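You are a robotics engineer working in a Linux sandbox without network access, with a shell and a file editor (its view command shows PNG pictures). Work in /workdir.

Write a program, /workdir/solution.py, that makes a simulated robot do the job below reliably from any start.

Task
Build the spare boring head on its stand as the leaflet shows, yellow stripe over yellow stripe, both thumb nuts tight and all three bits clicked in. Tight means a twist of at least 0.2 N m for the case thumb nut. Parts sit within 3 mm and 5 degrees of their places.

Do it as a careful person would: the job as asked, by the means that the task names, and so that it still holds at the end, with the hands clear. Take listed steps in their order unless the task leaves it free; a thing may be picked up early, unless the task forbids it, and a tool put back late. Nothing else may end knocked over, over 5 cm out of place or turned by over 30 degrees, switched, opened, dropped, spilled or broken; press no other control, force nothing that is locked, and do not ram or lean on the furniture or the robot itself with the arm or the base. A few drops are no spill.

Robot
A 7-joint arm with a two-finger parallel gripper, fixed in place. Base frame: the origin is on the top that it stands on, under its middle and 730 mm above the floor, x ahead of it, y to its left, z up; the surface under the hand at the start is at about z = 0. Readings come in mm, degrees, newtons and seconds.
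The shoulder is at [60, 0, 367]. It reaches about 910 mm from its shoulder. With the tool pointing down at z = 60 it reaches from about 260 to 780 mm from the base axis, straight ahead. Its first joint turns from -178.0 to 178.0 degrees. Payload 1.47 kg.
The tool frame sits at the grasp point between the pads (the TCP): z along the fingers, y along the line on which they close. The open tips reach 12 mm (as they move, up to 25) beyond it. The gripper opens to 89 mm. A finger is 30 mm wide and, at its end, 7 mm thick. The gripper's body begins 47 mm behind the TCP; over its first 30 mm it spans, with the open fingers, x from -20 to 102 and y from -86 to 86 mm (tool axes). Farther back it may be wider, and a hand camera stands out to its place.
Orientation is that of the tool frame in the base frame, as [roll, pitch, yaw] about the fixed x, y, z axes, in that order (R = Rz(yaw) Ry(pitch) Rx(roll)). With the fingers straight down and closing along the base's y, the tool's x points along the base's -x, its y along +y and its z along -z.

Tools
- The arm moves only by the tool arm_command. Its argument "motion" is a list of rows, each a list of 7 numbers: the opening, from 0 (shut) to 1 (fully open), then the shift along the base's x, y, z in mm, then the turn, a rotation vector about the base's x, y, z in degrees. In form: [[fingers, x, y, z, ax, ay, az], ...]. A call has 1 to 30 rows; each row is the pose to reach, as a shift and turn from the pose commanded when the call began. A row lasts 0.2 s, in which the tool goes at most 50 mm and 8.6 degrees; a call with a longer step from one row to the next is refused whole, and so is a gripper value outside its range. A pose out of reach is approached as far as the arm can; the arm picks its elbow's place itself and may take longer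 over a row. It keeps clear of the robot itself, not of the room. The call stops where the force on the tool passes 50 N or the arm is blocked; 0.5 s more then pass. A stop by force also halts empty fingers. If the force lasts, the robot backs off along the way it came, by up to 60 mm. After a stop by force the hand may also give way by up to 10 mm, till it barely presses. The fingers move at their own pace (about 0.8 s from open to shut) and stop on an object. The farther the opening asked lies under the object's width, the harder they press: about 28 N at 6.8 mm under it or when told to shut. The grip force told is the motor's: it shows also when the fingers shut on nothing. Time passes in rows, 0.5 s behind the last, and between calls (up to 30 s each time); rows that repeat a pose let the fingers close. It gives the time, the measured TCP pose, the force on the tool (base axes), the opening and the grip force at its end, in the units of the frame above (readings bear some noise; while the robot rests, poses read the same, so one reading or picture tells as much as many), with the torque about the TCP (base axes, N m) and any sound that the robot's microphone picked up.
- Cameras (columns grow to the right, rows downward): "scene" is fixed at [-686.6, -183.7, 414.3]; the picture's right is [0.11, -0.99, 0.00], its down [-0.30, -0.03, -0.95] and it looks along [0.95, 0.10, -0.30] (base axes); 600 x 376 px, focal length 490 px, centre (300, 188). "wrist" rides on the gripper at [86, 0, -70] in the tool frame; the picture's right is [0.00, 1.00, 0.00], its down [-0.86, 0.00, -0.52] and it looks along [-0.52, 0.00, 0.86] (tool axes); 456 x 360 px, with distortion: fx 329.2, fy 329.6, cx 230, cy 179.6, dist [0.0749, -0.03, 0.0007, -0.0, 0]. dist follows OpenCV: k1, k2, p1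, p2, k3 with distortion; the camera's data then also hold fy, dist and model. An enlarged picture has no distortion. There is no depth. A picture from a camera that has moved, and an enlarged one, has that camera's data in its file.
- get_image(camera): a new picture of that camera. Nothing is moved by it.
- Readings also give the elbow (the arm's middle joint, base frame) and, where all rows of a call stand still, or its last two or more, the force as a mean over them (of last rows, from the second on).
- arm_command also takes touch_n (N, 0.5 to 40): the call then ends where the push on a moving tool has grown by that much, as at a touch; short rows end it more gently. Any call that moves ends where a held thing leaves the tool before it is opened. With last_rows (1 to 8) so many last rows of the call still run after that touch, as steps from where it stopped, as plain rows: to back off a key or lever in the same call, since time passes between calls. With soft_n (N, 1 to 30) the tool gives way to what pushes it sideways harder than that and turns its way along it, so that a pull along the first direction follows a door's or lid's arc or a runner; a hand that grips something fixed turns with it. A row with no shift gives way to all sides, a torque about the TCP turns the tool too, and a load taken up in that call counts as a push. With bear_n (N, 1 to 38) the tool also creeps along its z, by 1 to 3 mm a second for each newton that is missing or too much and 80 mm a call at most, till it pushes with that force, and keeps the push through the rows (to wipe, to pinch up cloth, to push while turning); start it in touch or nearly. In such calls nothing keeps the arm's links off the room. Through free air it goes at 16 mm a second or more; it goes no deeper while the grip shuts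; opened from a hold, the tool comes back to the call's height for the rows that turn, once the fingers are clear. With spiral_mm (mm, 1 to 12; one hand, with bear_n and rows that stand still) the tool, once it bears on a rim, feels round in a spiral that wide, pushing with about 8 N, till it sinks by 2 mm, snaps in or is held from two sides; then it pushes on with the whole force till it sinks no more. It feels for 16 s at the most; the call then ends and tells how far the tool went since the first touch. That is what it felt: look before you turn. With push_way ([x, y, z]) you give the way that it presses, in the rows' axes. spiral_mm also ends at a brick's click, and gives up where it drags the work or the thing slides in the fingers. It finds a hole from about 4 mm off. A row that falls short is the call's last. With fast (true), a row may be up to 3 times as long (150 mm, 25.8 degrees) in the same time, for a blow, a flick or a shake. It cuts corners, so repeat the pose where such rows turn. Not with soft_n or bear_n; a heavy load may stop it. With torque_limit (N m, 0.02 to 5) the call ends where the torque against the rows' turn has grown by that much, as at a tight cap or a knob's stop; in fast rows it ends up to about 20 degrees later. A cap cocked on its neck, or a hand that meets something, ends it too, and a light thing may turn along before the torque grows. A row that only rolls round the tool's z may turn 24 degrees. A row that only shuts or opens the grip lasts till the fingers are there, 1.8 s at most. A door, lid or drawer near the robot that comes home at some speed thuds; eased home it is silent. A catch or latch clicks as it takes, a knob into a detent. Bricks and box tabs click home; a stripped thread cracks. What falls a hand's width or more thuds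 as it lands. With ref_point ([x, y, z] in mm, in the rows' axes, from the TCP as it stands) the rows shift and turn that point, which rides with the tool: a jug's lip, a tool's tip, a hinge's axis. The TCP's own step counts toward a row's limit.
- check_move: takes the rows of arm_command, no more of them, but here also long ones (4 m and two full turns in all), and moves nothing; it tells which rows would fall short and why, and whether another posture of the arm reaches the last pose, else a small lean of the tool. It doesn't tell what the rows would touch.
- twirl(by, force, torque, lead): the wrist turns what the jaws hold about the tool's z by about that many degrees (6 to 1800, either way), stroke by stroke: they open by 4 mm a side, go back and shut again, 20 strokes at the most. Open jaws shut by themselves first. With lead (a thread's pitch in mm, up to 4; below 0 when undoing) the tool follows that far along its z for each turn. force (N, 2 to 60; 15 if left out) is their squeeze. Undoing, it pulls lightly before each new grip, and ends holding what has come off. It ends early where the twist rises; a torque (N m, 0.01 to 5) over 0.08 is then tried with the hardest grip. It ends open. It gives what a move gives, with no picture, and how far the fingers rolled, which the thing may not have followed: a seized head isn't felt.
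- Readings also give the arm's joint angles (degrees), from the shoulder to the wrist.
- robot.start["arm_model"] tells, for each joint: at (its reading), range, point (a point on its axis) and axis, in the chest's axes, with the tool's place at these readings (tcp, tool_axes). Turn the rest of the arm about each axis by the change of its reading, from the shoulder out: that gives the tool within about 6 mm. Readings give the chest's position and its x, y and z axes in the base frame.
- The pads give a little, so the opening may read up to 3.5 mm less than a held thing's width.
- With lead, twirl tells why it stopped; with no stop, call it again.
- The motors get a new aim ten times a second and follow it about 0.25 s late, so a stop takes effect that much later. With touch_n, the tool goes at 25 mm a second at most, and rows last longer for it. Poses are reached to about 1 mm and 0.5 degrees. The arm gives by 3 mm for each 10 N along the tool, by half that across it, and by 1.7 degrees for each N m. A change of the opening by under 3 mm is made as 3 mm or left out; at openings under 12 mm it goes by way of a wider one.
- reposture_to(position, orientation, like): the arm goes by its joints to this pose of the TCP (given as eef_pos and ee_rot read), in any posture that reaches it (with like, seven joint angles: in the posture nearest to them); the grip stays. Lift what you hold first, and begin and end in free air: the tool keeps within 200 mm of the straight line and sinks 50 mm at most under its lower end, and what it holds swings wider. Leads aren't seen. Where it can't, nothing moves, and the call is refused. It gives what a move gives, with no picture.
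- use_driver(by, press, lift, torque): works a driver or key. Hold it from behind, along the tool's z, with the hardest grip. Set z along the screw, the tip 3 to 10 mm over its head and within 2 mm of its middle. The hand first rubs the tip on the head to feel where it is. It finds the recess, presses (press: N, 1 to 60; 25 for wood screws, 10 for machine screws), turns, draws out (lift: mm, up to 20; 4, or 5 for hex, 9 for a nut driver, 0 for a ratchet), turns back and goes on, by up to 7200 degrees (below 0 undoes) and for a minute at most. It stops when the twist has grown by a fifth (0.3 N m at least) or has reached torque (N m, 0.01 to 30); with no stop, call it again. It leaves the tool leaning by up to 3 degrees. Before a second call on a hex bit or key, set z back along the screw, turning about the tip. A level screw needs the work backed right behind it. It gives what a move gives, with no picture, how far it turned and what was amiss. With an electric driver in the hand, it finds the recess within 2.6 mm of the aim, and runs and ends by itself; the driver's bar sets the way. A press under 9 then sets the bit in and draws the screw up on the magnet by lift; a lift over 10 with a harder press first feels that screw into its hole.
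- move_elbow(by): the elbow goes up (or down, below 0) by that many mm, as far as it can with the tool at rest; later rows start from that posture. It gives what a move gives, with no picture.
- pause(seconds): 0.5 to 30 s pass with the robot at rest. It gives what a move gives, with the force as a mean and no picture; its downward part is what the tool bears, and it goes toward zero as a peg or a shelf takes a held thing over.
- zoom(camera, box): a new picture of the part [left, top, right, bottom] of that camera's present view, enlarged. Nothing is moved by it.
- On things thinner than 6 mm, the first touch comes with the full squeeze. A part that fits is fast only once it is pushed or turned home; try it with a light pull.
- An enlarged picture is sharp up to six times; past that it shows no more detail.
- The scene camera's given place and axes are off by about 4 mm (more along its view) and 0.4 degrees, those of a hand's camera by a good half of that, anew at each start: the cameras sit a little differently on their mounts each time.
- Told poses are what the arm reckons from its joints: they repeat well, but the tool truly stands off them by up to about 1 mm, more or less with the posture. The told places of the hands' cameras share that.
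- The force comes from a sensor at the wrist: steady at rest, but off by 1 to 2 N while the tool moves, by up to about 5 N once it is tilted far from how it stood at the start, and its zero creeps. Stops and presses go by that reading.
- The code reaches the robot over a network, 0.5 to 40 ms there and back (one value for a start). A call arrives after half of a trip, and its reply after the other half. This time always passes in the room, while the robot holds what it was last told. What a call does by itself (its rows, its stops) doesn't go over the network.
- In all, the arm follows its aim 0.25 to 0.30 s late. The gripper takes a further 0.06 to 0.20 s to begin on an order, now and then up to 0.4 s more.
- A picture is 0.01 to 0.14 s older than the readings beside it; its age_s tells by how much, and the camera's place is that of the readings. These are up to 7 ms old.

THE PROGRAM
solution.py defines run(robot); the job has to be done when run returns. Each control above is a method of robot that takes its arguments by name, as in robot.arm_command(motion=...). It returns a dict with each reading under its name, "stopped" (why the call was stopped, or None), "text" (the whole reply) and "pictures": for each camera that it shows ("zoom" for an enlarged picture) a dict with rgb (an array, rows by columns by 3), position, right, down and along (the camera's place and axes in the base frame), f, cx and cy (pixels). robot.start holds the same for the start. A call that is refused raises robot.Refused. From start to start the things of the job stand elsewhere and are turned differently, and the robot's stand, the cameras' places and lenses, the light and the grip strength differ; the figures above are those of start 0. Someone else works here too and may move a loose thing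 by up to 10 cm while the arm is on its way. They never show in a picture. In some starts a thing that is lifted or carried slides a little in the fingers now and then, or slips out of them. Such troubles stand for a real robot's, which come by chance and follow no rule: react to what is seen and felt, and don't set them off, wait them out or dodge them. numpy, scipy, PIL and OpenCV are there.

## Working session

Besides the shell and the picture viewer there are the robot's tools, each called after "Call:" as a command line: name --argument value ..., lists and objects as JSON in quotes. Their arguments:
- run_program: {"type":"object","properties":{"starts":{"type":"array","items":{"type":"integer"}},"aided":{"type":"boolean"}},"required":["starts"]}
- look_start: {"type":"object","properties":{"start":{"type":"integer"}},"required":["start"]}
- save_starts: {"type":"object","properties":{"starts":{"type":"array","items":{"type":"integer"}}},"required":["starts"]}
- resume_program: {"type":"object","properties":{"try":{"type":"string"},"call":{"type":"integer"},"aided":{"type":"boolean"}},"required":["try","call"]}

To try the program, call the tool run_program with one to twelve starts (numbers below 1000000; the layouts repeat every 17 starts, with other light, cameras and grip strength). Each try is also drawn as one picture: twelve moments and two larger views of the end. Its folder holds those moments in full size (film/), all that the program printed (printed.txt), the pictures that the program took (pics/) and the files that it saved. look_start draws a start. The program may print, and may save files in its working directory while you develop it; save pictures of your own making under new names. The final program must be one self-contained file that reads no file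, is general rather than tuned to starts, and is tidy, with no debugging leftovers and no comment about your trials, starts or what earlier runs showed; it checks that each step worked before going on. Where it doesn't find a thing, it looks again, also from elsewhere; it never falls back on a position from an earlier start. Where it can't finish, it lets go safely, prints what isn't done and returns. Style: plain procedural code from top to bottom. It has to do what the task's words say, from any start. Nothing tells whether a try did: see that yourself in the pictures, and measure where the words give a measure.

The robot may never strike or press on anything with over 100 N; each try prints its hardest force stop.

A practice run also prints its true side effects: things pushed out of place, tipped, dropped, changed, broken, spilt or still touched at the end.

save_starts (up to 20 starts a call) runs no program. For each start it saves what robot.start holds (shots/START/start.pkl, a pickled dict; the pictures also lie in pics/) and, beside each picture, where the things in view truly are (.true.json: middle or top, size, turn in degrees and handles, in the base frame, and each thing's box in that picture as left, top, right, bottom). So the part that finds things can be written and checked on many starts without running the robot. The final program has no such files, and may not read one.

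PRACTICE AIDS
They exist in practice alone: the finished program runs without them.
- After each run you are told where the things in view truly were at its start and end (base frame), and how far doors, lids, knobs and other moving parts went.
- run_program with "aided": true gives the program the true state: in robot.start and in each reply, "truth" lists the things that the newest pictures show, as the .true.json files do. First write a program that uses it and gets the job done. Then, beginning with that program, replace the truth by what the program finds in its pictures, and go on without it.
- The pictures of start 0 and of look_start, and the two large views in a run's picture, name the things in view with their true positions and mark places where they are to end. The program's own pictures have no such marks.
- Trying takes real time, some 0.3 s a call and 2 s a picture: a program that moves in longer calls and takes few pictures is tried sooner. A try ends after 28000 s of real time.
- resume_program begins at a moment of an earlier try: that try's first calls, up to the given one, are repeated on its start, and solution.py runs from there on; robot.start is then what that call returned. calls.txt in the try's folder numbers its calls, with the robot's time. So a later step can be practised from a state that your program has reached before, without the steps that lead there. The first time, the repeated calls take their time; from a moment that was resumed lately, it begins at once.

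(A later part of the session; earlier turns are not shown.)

Call:
run_program --starts '[206]' --aided true

```text
start 206: the program ran to its end; ended at 18 s after 278 calls; force stops 1, the hardest at 64 N; side effects: none; picture: runs/048_start206/film.png
truly, at the start (base frame, mm): bronze bush middle [837.0, 181.0, 9.0], turned 68.0 degrees; side spindle middle [471.0, 75.0, 30.0], turned -169.0 degrees; needle bearing middle [365.0, 46.0, 6.0], turned -42.0 degrees; bronze bush middle [602.0, 285.0, 9.0], turned 49.0 degrees; drive spindle middle [685.0, 72.0, 34.0], turned -57.0 degrees; needle bearing middle [200.0, 54.0, 6.0], turned -40.0 degrees; bronze bush middle [512.0, 128.0, 9.0], turned 84.0 degrees; side spindle middle [612.0, 323.0, 30.0], turned 179.0 degrees; needle bearing middle [263.0, 28.0, 6.0], turned 100.0 degrees; gear case middle [190.0, 306.0, 20.0], turned 150.0 degrees; case thumb nut middle [745.0, 303.0, 9.0], turned -126.0 degrees; case thumb nut middle [832.0, 224.0, 9.0], turned -84.0 degrees; hinge cup bit middle [27.0, 237.0, 12.0], turned -160.0 degrees; bit holder middle [171.0, 125.0, 11.0], turned 178.0 degrees
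truly, at the end (base frame, mm): bronze bush middle [837.0, 181.0, 9.0], turned 68.0 degrees; side spindle middle [471.0, 75.0, 30.0], turned -169.0 degrees; needle bearing middle [365.0, 46.0, 6.0], turned -42.0 degrees; bronze bush middle [602.0, 285.0, 9.0], turned 49.0 degrees; drive spindle middle [685.0, 72.0, 34.0], turned -57.0 degrees; needle bearing middle [200.0, 54.0, 6.0], turned -40.0 degrees; bronze bush middle [512.0, 128.0, 9.0], turned 84.0 degrees; side spindle middle [612.0, 323.0, 30.0], turned 179.0 degrees; needle bearing middle [263.0, 28.0, 6.0], turned 100.0 degrees; dowel pin middle [377.0, 94.0, 24.0], turned -167.0 degrees; gear case middle [190.0, 306.0, 20.0], turned 150.0 degrees; case thumb nut middle [745.0, 303.0, 9.0], turned -126.0 degrees; case thumb nut middle [832.0, 224.0, 9.0], turned -84.0 degrees; dowel drill middle [224.0, 123.0, 34.0], turned 88.0 degrees; hinge cup bit middle [27.0, 237.0, 12.0], turned -160.0 degrees; dowel drill middle [171.0, 125.0, 34.0], turned 88.0 degrees
(90.0, 0.0, 25.0, 150, 0) would fall short: row 3 (row 3: the arm would meet the robot's body; short by 211.0 mm and 0.0 degrees; no clear posture reaches the last pose from here)
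(90.0, 0.0, 25.0, 150, -25) would fall short: row 3 (row 3: the arm would meet the robot's body; short by 233.0 mm and 0.0 degrees; no clear posture reaches the last pose from here)
(90.0, 0.0, 25.0, 150, 25) would fall short: row 3 (row 3: the arm would meet the robot's body; short by 144.0 mm and 0.0 degrees; no clear posture reaches the last pose from here)
(90.0, 0.0, 25.0, 150, -50) would fall short: row 3 (row 3: the arm would meet the robot's body; short by 266.0 mm and 0.0 degrees; no clear posture reaches the last pose from here)
(90.0, 0.0, 25.0, 150, 50) would fall short: row 3 (row 3: the arm would meet the robot's body; short by 121.0 mm and 0.0 degrees; no clear posture reaches the last pose from here)
(90.0, 45.0, 25.0, -150, 0) would fall short: row 3 (row 3: the arm would meet the robot's body; short by 211.0 mm and 0.0 degrees; no clear posture reaches the last pose from here)
```

```bash
cd /workdir; wc -l src/*.py; cat dev/build.py; cat dev/w.py
```

```text
    64 src/a_head.py
   222 src/b_models.py
    62 src/c_arm.py
   260 src/d_vision.py
   162 src/e_room.py
   240 src/f_motion.py
   253 src/g_grasp.py
    83 src/h_survey.py
   209 src/i_parts.py
   234 src/j_hand.py
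   220 src/j_seat.py
   180 src/k_run.py
  2189 total
import sys,glob
src=''.join(open(f).read() for f in sorted(glob.glob('/workdir/src/*.py')))
for extra in sys.argv[1:]:
    if extra.endswith('.py'): src+='\n'+open(extra).read()
    elif extra.endswith('.pkl'): src=src.replace('RESUME = None','RESUME = %r'%('/workdir/'+extra))
    else: src=src.replace('STOP = 99','STOP = '+extra)
open('/workdir/solution.py','w').write(src)
import pickle, time, copy
RESUME = None
np.set_printoptions(suppress=True, precision=1, linewidth=200)
D = dict(calls=0, truth=[], t0=time.time(), stand=None, n=0, fits=[])
LOG = open('log.txt', 'a')
NAMES = {'bronze bush': 'bush', 'needle bearing': 'bearing', 'dowel pin': 'pin', 'gear case': 'case', 'case thumb nut': 'nut', 'dowel drill': 'drill', 'hinge cup bit': 'cup bit'}
def log(*a): print(f"[{D['calls']} {W['now']['time_s']:.0f}s]", *a, file=LOG, flush=True)
class Proxy:
    def __init__(s, r): s.r = r; s.start = r.start; s.Refused = r.Refused
    def __getattr__(s, n):
        def f(**k):
            D['calls'] += 1
            try: r = getattr(s.r, n)(**k)
            except s.Refused as e: log('   REFUSED', n, str(e)[:150]); raise
            if n == 'zoom' and r.get('truth'):
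                D['truth'] = r['truth']
                for t in r['truth']:
                    if 'stand' in t['name']: D['stand'] = t
            if n != 'zoom':
                ex = [l[:170] for l in r['text'].split('\n') if not l.startswith(('chest', 'elbow', 'joint', 'time_s', 'eef', 'ee_rot', 'ft_force', 'moment', 'grip_', 'stops so', 'mean f', 'truth'))]
                ex = ['touch' if 'as much as was asked' in l else l for l in ex]
                log('     .', n[:3], {a: b for a, b in k.items() if a in ('touch_n', 'bear_n', 'torque_limit', 'spiral_mm')} or '', r['eef_pos'], 'F', (np.array(r['ft_force']) - W['free force']), 'Mz', r['moment'][2], 'w', r['grip_width'],
                    *(['q', np.round(r['joint angles']).astype(int), 'dq', round(np.abs(np.array(k['like']) - r['joint angles']).max())] if n[:3] == 'rep' else []), *ex)
            return r
        return f
def true_near(item):
    T = [t for t in D['truth'] if NAMES.get(t['name'], t['name']) == item['kind']]
    c = middle(item) - (20 * item['rot'][:, 2] if item['kind'] == 'case' else 0)
    if not T: return ''
    t = min(T, key=lambda t: np.linalg.norm(t['centre'] - c))
    return f"true-est {np.array(t['centre']) - c} tilt {t.get('tilt')} vs {angle_between(item['rot'][:, 2], UP):.1f}" + (f" yaw {wrap(t['yaw'] + 180 - bearing_of(item['rot'][:, 0])):.2f}" if item['kind'] == 'case' else '')
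def snap(name, items, view):
    im = view['rgb'].copy()
    for it, col in zip(items, ((0, 255, 0), (255, 0, 255))):
        for u in project(view, visible_edges(it, view, max(0.7, 3 * pixel_size(view, middle(it))))[0]):
            im[int(np.clip(round(u[1]), 0, im.shape[0] - 1)), int(np.clip(round(u[0]), 0, im.shape[1] - 1))] = col
    cv2.imwrite(f"v{D['calls']:04d}_{name}.jpg", im[..., ::-1])
def wrapf(name, after=None, before=None):
    f = globals()[name]
    def g(*a, **k):
        if before: before(*a, **k)
        r = f(*a, **k)
        if after: after(r, *a, **k)
        return r
    globals()[name] = g
def save(tag):
    def clean(v): return {k: x for k, x in v.items()}
    pickle.dump(({k: v for k, v in W.items() if k not in ('robot', 'now')}, {k: v for k, v in D.items() if k not in ('view', 'fits', 'nom')}), open(f"state_{D['calls']}.pkl", 'wb')); log('STATE', tag, f"real {time.time() - D['t0']:.0f}")
def b_fill(seat): save(f"{D['n']} {seat['kind']}")
def a_fill(r, seat): D['n'] += bool(r); log('FILLED' if r else 'FAILED', seat['kind'])
wrapf('fill', a_fill, b_fill)
wrapf('next_plan', lambda p, s: log(' plan', p and (p['item']['kind'], middle(p['item']), round(angle_between(p['item']['rot'][:, 2], UP)), *((p['grip'], 'seat' in p['goal'], round(p['cost'], 1)) if 'grip' in p else ('SHOVE', p['way'], p['pose'][0], p['pose'][1][:, 2])))))
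wrapf('look_again', lambda r, it: log('  look', r and (round(r['match'], 2), middle(r) - middle(it), true_near(r))))
wrapf('close_view', lambda v, *a: D.update(view=v))
wrapf('fit', lambda r, *a, **k: D['fits'].append(r))
def b_hold(): D['nom'] = in_hand(); D['fits'] = []
def a_hold(r):
    part, seen = D['nom'], max(D['fits'], key=lambda f: f['match']); log('  hold', r, round(seen['match'], 2), len(D['fits']), 'fit-nom', seen['pos'] - part['pos'], round(angle_between(seen['rot'][:, 2], part['rot'][:, 2]), 1), 'NOM', true_near(part), 'NOW', true_near(in_hand())); snap('hold', [seen, part], D['view'])
    pickle.dump((part, {k: v for k, v in D['view'].items() if k != 'soft'}, W['mount error'], measured_pose(), D['truth']), open(f"hold_{D['calls']}.pkl", 'wb'))
wrapf('check_hold', a_hold, b_hold)
def a_height(r, seat):
    seen = max(D['fits'], key=lambda f: f['match']); log('  height', r and round(r, 1), round(seen['match'], 2), 'SEAT', true_near(seat)); snap('height', [seen], D['view'])
wrapf('height_in_seat', a_height, lambda seat: D.update(fits=[]))
for n in ('take', 'carry', 'work_down', 'press', 'click_in', 'screw_down', 'look_for', 'put_aside', 'inspect', 'calibrate'):
    wrapf(n, lambda r, *a, n=n, **k: log('  ' + n, r))
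wrapf('wobble', lambda r, *a: log('    wobbled to', round(in_hand()['pos'][2], 1) if W['held'] else W['now']['eef_pos']))
wrapf('travel', lambda r, *a: r or log('  travel FAILED', a[0]))
wrapf('learn_bench', lambda r: log('BENCH', W['mount error'], 'stand', W['stand']['pos'], round(bearing_of(W['stand']['rot'][:, 0]), 2), round(W['stand']['match'], 2), D['stand'] and (D['stand']['centre'], D['stand']['yaw']), len(loose_parts()), [(t['kind'][:3], round(t['match'], 2)) for t in loose_parts() if t['match'] < .6]))
STOP = 99
_run = run
def run(robot):
    if RESUME is None and STOP == 99:
        W['now'] = robot.start; W['free force'] = np.zeros(3); _run(Proxy(robot)); log('END'); return
    begin(Proxy(robot))
    if RESUME:
        w, d = pickle.load(open(RESUME, 'rb')); W.update(w); D.update(d, t0=time.time())
    else:
        learn_room(); calibrate(); learn_bench()
    seats = all_seats()[D['n']:STOP]
    while seats and fill(seats[0]): seats.pop(0)
    save('end'); print('left', len(seats))
```

```bash
cd /workdir; cat src/a_head.py src/b_models.py src/c_arm.py
```

```text
"""Builds the spare boring head on its stand, step by step as the leaflet shows.

Lengths are in mm, angles in degrees, forces in newtons, all in the base frame.
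"""
import functools
import itertools
import re

import cv2
import numpy as np
from scipy import ndimage, optimize
from scipy.spatial.transform import Rotation

UP = np.array([0.0, 0.0, 1.0])

# What is known about the robot and the room during one run.
W = {}


# ---------------------------------------------------------------- small geometry

def unit(v):
    v = np.asarray(v, float)
    return v / np.maximum(np.linalg.norm(v, axis=-1, keepdims=True), 1e-9)


def turn(vector):
    """Rotation matrix of a rotation vector in degrees."""
    return Rotation.from_rotvec(vector, degrees=True).as_matrix()


def turn_of(matrix):
    return Rotation.from_matrix(matrix).as_rotvec(degrees=True)


def about_z(angle):
    c, s, _ = heading(angle)
    return np.array([[c, -s, 0.0], [s, c, 0.0], [0.0, 0.0, 1.0]])


def heading(angle):
    return np.array([np.cos(np.radians(angle)), np.sin(np.radians(angle)), 0.0])


def bearing_of(v):
    return np.degrees(np.arctan2(v[..., 1], v[..., 0]))


def wrap(angle):
    return (angle + 180.0) % 360.0 - 180.0


def angle_between(a, b):
    return np.degrees(np.arccos(np.clip(np.sum(unit(a) * unit(b), axis=-1), -1.0, 1.0)))


def turn_onto(a, b):
    """The least rotation that takes one direction to another."""
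    return turn(unit(np.cross(a, b)) * angle_between(a, b))


def pointing_down(yaw, tilt=0.0):
    """Tool axes with the fingers down and the camera towards yaw; tilt leans the fingers towards it."""
    return about_z(yaw) @ turn([180.0, 0.0, 0.0]) @ turn([0.0, tilt, 0.0])


# ---------------------------------------------------------------- the things of the job
# A turned part is given from its lower end up: "outside" and "bore" are (height, radius) outlines,
# "rims" the circles that show in a picture, "paint" its coloured stretch (colour, from, to, radius),
# "rests" the tilts at which it lies on a top.

def spindle_shape(journal, colour):
    gear, top = journal + 11.0, journal + 45.0
    return dict(outside=[(0, 2.6), (1.4, 4), (journal, 4), (journal, 12.6), (gear, 12.6), (gear, 7.5), (top - 1, 7.5),
                         (top, 6.5)],
                bore=[(0, 0), (top - 18, 0), (top - 18, 5.1), (top, 5.1)],
                rims=[(1.4, 4), (gear, 7.5), (top - 1, 7.5), (top - 0.4, 5.1)], teeth=[(journal, 12.2), (gear, 12.2)],
                paint=(colour, journal, gear, 10.0), sunk={"spindle holder": 28.0 - journal}, rests=[0.0, 97.5, 90.0 - np.degrees(np.arctan(8 / journal))],
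                count=1 if colour == "black" else 2)


SHAPES = {
    "pin": dict(outside=[(0, 2.5), (1.5, 4), (26.5, 4), (28, 2.5)], bore=[(0, 0), (28, 0)],
                rims=[(0, 2.5), (1.5, 4), (26.5, 4), (28, 2.5)], paint=("steel", 2, 26, 2.0), rests=[0.0, 90.0],
                count=2),
    "bush": dict(outside=[(0, 5.6), (0.8, 6.4), (9, 6.4), (9, 9.5), (17.6, 9.5), (18, 9.1)],
                 bore=[(0, 4.2), (18, 4.2)],
                 rims=[(0.8, 6.4), (0.6, 4.2), (9, 9.5), (17.7, 9.5), (17.3, 4.2)], paint=("bronze", 9, 18, 7.5),
                 rests=[0.0, 180.0, 90.0, 71.0], count=3),
    "drive spindle": spindle_shape(23.0, "black"),
    "side spindle": spindle_shape(14.0, "cream"),
    "bearing": dict(outside=[(0, 10), (0.5, 10.5), (11.5, 10.5), (12, 10)], bore=[(0, 7.7), (12, 7.7)],
                    rims=[(0.5, 10.5), (0.8, 7.7), (12, 10), (12, 8.65)], paint=("red", 12, 12, 9.3),
                    rests=[0.0, 180.0, 90.0], count=3),
    "nut": dict(outside=[(0, 8), (5, 8), (5, 12.9), (18, 12.9)], bore=[(0, 4.2), (18, 4.2)],
                rims=[(0.3, 8), (0.6, 4.2), (5, 12.8), (17.8, 12.8), (17.3, 4.2)], paint=("brass", 5, 18, 10.5),
                rests=[0.0, 180.0, 90.0], count=2),
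    "drill": dict(outside=[(0, 4), (1, 5), (32, 5), (32, 3.5), (53, 3.5), (53, 4), (55, 4), (55, 1), (58, 0.1)],
                  bore=[(0, 0), (58, 0)], rims=[(1, 5), (20, 5), (32, 5), (53, 4), (55, 4)],
                  paint=("orange", 21, 50, 3.5), sunk={"bit holder": 5.0}, rests=[0.0, 90.0], count=2),
    "cup bit": dict(outside=[(0, 4), (1, 5), (45, 5), (45, 17.5), (54, 17.5), (54, 2), (58, 0.1)],
                    bore=[(0, 0), (58, 0)], rims=[(1, 5), (22, 5), (45, 17.5), (54, 17.5)], paint=("black", 24, 54, 4.5), sunk={"bit holder": 5.0},
                    rests=[74.5, 165.0], whole=0.85, count=1),
}
for shape in SHAPES.values():
    shape["outside"], shape["bore"] = np.array(shape["outside"], float), np.array(shape["bore"], float)
    shape["length"] = shape["outside"][-1, 0]
    shape["lies"] = min(shape["rests"], key=lambda tilt: abs(tilt - 92))

# The stand's frame: origin on the bench under its middle, x along its block, y towards the yellow stripe.
BLOCK_TOP, CASE_TOP, STUD_TOP = 56.0, 96.0, 111.0
BORES = [(0.0, -3.0), (24.0, 3.0), (-24.0, 3.0)]
DOWELS = [(50.0, -12.0), (-50.0, 12.0)]
STUDS = [(68.0, 0.0), (-68.0, 0.0)]

# Flat-topped things: length, width, height of the top, and holes in it (x, y, radius).
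SLABS = {
    "stand": (160.0, 48.0, BLOCK_TOP, [(x, y, 6.55) for x, y in BORES] + [(x, y, 4.1) for x, y in DOWELS]),
    "case": (160.0, 48.0, 40.0, [(x, y, 8.0) for x, y in BORES] + [(x, y, 4.5) for x, y in STUDS]),
    "spindle holder": (225.0, 100.0, 28.0, []),
    "bit holder": (160.0, 50.0, 22.0, []),
}
LEAFLET_WIDTH, LEAFLET_LENGTH, LEAFLET_LEAN = 420.0, 297.0, 27.0
BENCH = (1012.0, 820.0)


def thing(kind, pos, rot):
    return dict(kind=kind, pos=np.array(pos, float), rot=np.array(rot, float))


def along(part, height):
    return part["pos"] + height * part["rot"][:, 2]


def middle(item):
    if item["kind"] in SHAPES:
        return along(item, SHAPES[item["kind"]]["length"] / 2)
    return along(item, SLABS[item["kind"]][2] if item["kind"] in SLABS else 0.0)


def at(item, x, y, z):
    return item["pos"] + item["rot"] @ np.array([x, y, z], float)


def underside(item):
    """The height of a thing's lowest point."""
    heights, radii = SHAPES[item["kind"]]["outside"].T if item["kind"] in SHAPES else (0.0, 0.0)
    axis = item["rot"][:, 2]
    return item["pos"][2] + np.min(heights * axis[2] - radii * np.hypot(*axis[:2]))


def resting(kind, tilt, yaw, spot):
    """A part that rests with its middle over a spot, its axis tilted towards yaw."""
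    rot = about_z(yaw) @ turn([0.0, tilt, 0.0])
    item = thing(kind, spot - rot[:, 2] * SHAPES[kind]["length"] / 2, rot)
    item["pos"][2] += spot[2] - underside(item)
    return item


def ring(radius, height, count, x=0.0, y=0.0):
    """Points and tangents of a level circle."""
    a = np.linspace(0, 2 * np.pi, count, endpoint=False)
    c, s = np.cos(a), np.sin(a)
    return np.c_[x + radius * c, y + radius * s, np.full(count, height)], np.c_[-s, c, 0 * a]


def stretch(a, b, count):
    """Points and tangents of a straight edge."""
    a, b = np.array(a, float), np.array(b, float)
    return a + (np.arange(count)[:, None] + 0.5) / count * (b - a), np.tile(unit(b - a), (count, 1))


def flanks(radius, low, high, eye, spacing, x=0.0, y=0.0):
    """The two outlines of an upright cylinder as seen from eye."""
    away = np.hypot(eye[0] - x, eye[1] - y)
    if away <= radius:
        return []
    count = max(2, int((high - low) / spacing))
    sides = np.arctan2(eye[1] - y, eye[0] - x) + np.array([1, -1]) * np.arccos(radius / away)
    feet = np.c_[x + radius * np.cos(sides), y + radius * np.sin(sides)]
    return [stretch([*foot, low], [*foot, high], count) for foot in feet]


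def unhidden(shape, points, eye):
    """Which points of a turned part its own body does not hide from eye."""
    depths = np.r_[np.arange(0.7, 8, 0.9), np.arange(8, 50, 2.5)]
    rays = points[:, None] + unit(eye - points)[:, None] * depths[:, None]
    h, r = rays[..., 2], np.hypot(rays[..., 0], rays[..., 1])
    inside = (h > 0.15) & (h < shape["length"] - 0.15)
    inside &= r < np.interp(h, *shape["outside"].T) - 0.25
    inside &= r > np.interp(h, *shape["bore"].T) + 0.25 * (np.interp(h, *shape["bore"].T) > 0)
    return ~inside.any(axis=1)


def edges_of(item, eye, spacing=1.0, coarse=False):
    """Points and tangents, in the base frame, of the edges that a thing shows to a camera at eye."""
    eye = item["rot"].T @ (eye - item["pos"])
    if item["kind"] in SHAPES:
        shape = SHAPES[item["kind"]]
        rims = shape["rims"] + (shape.get("teeth", []) if coarse else [])
        lines = [ring(r, h, max(8, int(6.3 * r / spacing))) for h, r in rims]
        for (low, r), (high, r_above) in zip(shape["outside"][:-1], shape["outside"][1:]):
            if r == r_above and high - low > 3 and (r not in (3.5, 12.6) or coarse and r == 12.6):
                lines += flanks(r, low + 0.5, high - 0.5, eye, spacing)
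    elif item["kind"] in SLABS:
        length, width, top, holes = SLABS[item["kind"]]
        x, y = length / 2, width / 2
        lines = [ring(r, top, int(6.3 * r / spacing), hx, hy) for hx, hy, r in holes]
        for s in (-1, 1):
            lines += [stretch([6 - x, s * y, top], [x - 6, s * y, top], int(length / spacing / 3)),
                      stretch([s * x, 6 - y, top], [s * x, y - 6, top], int(width / spacing / 3))]
        if item["kind"] == "stand":
            for sx, sy in STUDS:
                lines += flanks(4.0, BLOCK_TOP + 2, BLOCK_TOP + 30, eye, 2 * spacing, sx, sy)
    else:
        x, lean = LEAFLET_WIDTH / 2, np.radians(LEAFLET_LEAN)
        y, z = -LEAFLET_LENGTH * np.sin(lean), LEAFLET_LENGTH * np.cos(lean)
        lines = [stretch([-x, 0, 0], [x, 0, 0], 60)] + [stretch([s, 0, 0], [s, y / 2, z / 2], 20) for s in (-x, x)]
    points, tangents = (np.vstack(part) for part in zip(*lines))
    if item["kind"] in SHAPES:
        shown = unhidden(shape, points, eye)
        points, tangents = points[shown], tangents[shown]
    return item["pos"] + points @ item["rot"].T, tangents @ item["rot"].T


# ---------------------------------------------------------------- solids, for keeping clear of things

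def box(centre, rot, half):
    return dict(centre=np.array(centre, float), rot=rot, half=np.array(half, float), round=False)


def rod(centre, rot, radius, half_length):
    return dict(centre=np.array(centre, float), rot=rot, half=np.array([radius, radius, half_length]), round=True)


def solids_of(item):
    kind, rot = item["kind"], item["rot"]
    if kind in SHAPES:
        outside = SHAPES[kind]["outside"]
        return [rod(along(item, (low + high) / 2), rot, r, (high - low) / 2 + (r < 8) * 1.2 + 0.3)
                for (low, r), (high, r_above) in zip(outside[:-1], outside[1:]) if r == r_above and high - low > 1]
    if kind == "stand":
        solids = [box(at(item, 0, 0, 5), rot, [100, 60, 5]), rod(at(item, 0, 0, 22), rot, 43, 13),
                  box(at(item, 0, 0, 45), rot, [80, 24, 11])]
        solids += [rod(at(item, x, y, 12), rot, 7, 2.5) for x in (-87, 87) for y in (-47, 47)]
        return solids + [rod(at(item, x, y, (BLOCK_TOP + STUD_TOP) / 2), rot, 4, (STUD_TOP - BLOCK_TOP) / 2)
                         for x, y in STUDS]
    if kind in SLABS:
        length, width, top, _ = SLABS[kind]
        return [box(at(item, 0, 0, top / 2), rot, [length / 2, width / 2, top / 2])]
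    board = rot @ turn([LEAFLET_LEAN, 0, 0])
    return [box(item["pos"] + board @ [0, -3, LEAFLET_LENGTH / 2], board, [LEAFLET_WIDTH / 2 + 2, 6, LEAFLET_LENGTH / 2]),
            box(at(item, 0, -135, 65), rot, [LEAFLET_WIDTH / 2, 60, 65])]


BENCH_TOP = box([0, 0, -500], np.eye(3), [3000, 3000, 500])
ROBOT_PLATE = box([5, 35, 85], np.eye(3), [136, 176, 16])
ROBOT_COLUMN = rod([60, 0, 265], np.eye(3), 70, 165)
ROBOT_BODY = [ROBOT_PLATE, rod([0, 0, 35], np.eye(3), 115, 35), ROBOT_COLUMN,
              rod([-95, 165, 300], np.eye(3), 45, 200), rod([-95, 165, 900], np.eye(3), 22, 400)]


def gap_to(solid, points):
    """Distance from points to a solid, below zero inside it."""
    local = (points - solid["centre"]) @ solid["rot"]
    if solid["round"]:
        out = np.stack([np.hypot(local[..., 0], local[..., 1]), np.abs(local[..., 2])], -1) - solid["half"][1:]
    else:
        out = np.abs(local) - solid["half"]
    return np.sqrt((np.maximum(out, 0) ** 2).sum(-1)) + np.minimum(out.max(-1), 0)


def hidden_by(solids, points, eye):
    """Which points lie in or behind one of the solids, as seen from eye."""
    hidden = np.zeros(points.shape[:-1], bool)
    for solid in solids:
        start = (eye - solid["centre"]) @ solid["rot"]
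        way = (points - eye) @ solid["rot"] + 1e-9
        a, b = (-solid["half"] - start) / way, (solid["half"] - start) / way
        enter, leave = np.minimum(a, b).max(-1), np.maximum(a, b).min(-1)
        hit = (enter < leave) & (enter < 0.995) & (leave > 0)
        if solid["round"]:
            nearest = np.clip(-(way[..., :2] @ start[:2]) / np.sum(way[..., :2] ** 2, axis=-1), enter, np.minimum(leave, 0.995))
            hit &= np.linalg.norm(start[:2] + nearest[..., None] * way[..., :2], axis=-1) < solid["half"][0]
        hidden |= hit
    return hidden


# ---------------------------------------------------------------- the arm's model

COLUMN = np.array([60.0, 0.0, 0.0])


def learn_arm(start):
    model = start["arm_model"]
    chest = np.array(start["chest position"])
    W["zero"] = np.array(model["at"])
    W["limits"] = np.array(model["range"])
    W["axes"] = unit(model["axis"])
    W["pivots"] = np.array(model["point"]) + chest
    W["tcp"] = np.array(model["tcp"]) + chest
    W["tool"] = Rotation.from_matrix(np.array(model["tool_axes"]).T).as_matrix()


def forward(q):
    """TCP, tool axes, joint pivots and joint axes for rows of joint angles."""
    q = np.atleast_2d(q)
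    rot, shift = np.tile(np.eye(3), (len(q), 1, 1)), np.zeros((len(q), 3))
    pivots, axes = [], []
    for j in range(7):
        pivot = shift + rot @ W["pivots"][j]
        pivots.append(pivot)
        axes.append(rot @ W["axes"][j])
        rot = rot @ turn((q[:, j] - W["zero"][j])[:, None] * W["axes"][j])
        shift = pivot - rot @ W["pivots"][j]
    return shift + rot @ W["tcp"], rot @ W["tool"], np.stack(pivots, 1), np.stack(axes, 1)


def inverse(p, rot, near, stiff=2):
    """Joint angles for rows of poses, found from postures near them with one joint kept nearly still, and which of
    them are comfortably in reach."""
    p, rot = np.atleast_2d(p), np.reshape(rot, (-1, 3, 3))
    q = np.array(np.broadcast_to(near, (len(p), 7)), float)
    ease = np.where(np.arange(7) == stiff, 0.15, 1.0)
    busy = np.arange(len(p))
    for _ in range(25):
        tcp, tool, pivots, axes = forward(q[busy])
        miss = np.hstack([(p[busy] - tcp) / 300.0, np.radians(turn_of(rot[busy] @ tool.transpose(0, 2, 1)))])
        jac = np.concatenate([np.cross(axes, tcp[:, None] - pivots) / 300.0, axes], axis=2) * ease[:, None]
        step = ease * (jac @ np.linalg.solve(jac.transpose(0, 2, 1) @ jac + 5e-4 * np.eye(6), miss[:, :, None]))[:, :, 0]
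        q[busy] += np.degrees(step) * np.minimum(1.0, 0.5 / np.maximum(np.abs(step).max(axis=1, keepdims=True), 1e-9))
        busy = busy[np.linalg.norm(miss, axis=1) > 1e-3]
        if not len(busy):
            break
    good = np.all((q > W["limits"][:, 0] + 3.0) & (q < W["limits"][:, 1] - 3.0), axis=1)
    good &= q[:, 3] > 36.0
    good[busy] = False
    return q, good


def first_guess(p, rot, side):
    """A rough posture for each pose: with the elbow up (side 0), out to the right (1) or out to the left (-1)."""
    azimuth = bearing_of(p - 247.0 * rot[:, :, 2] - COLUMN)
    q = np.tile([60.0 * side, -70.0, -85.0 * side, 165.0, -80.0 * side, 70.0, 52.0 * side] if side
                else [0.0, 10.0, 0.0, 125.0, 0.0, 45.0, 0.0], (len(p), 1))
    q[:, 0] += azimuth
    q[:, 6] = wrap(q[:, 6] + azimuth - bearing_of(np.cross(rot[:, :, 1], -UP)))
    return q
```

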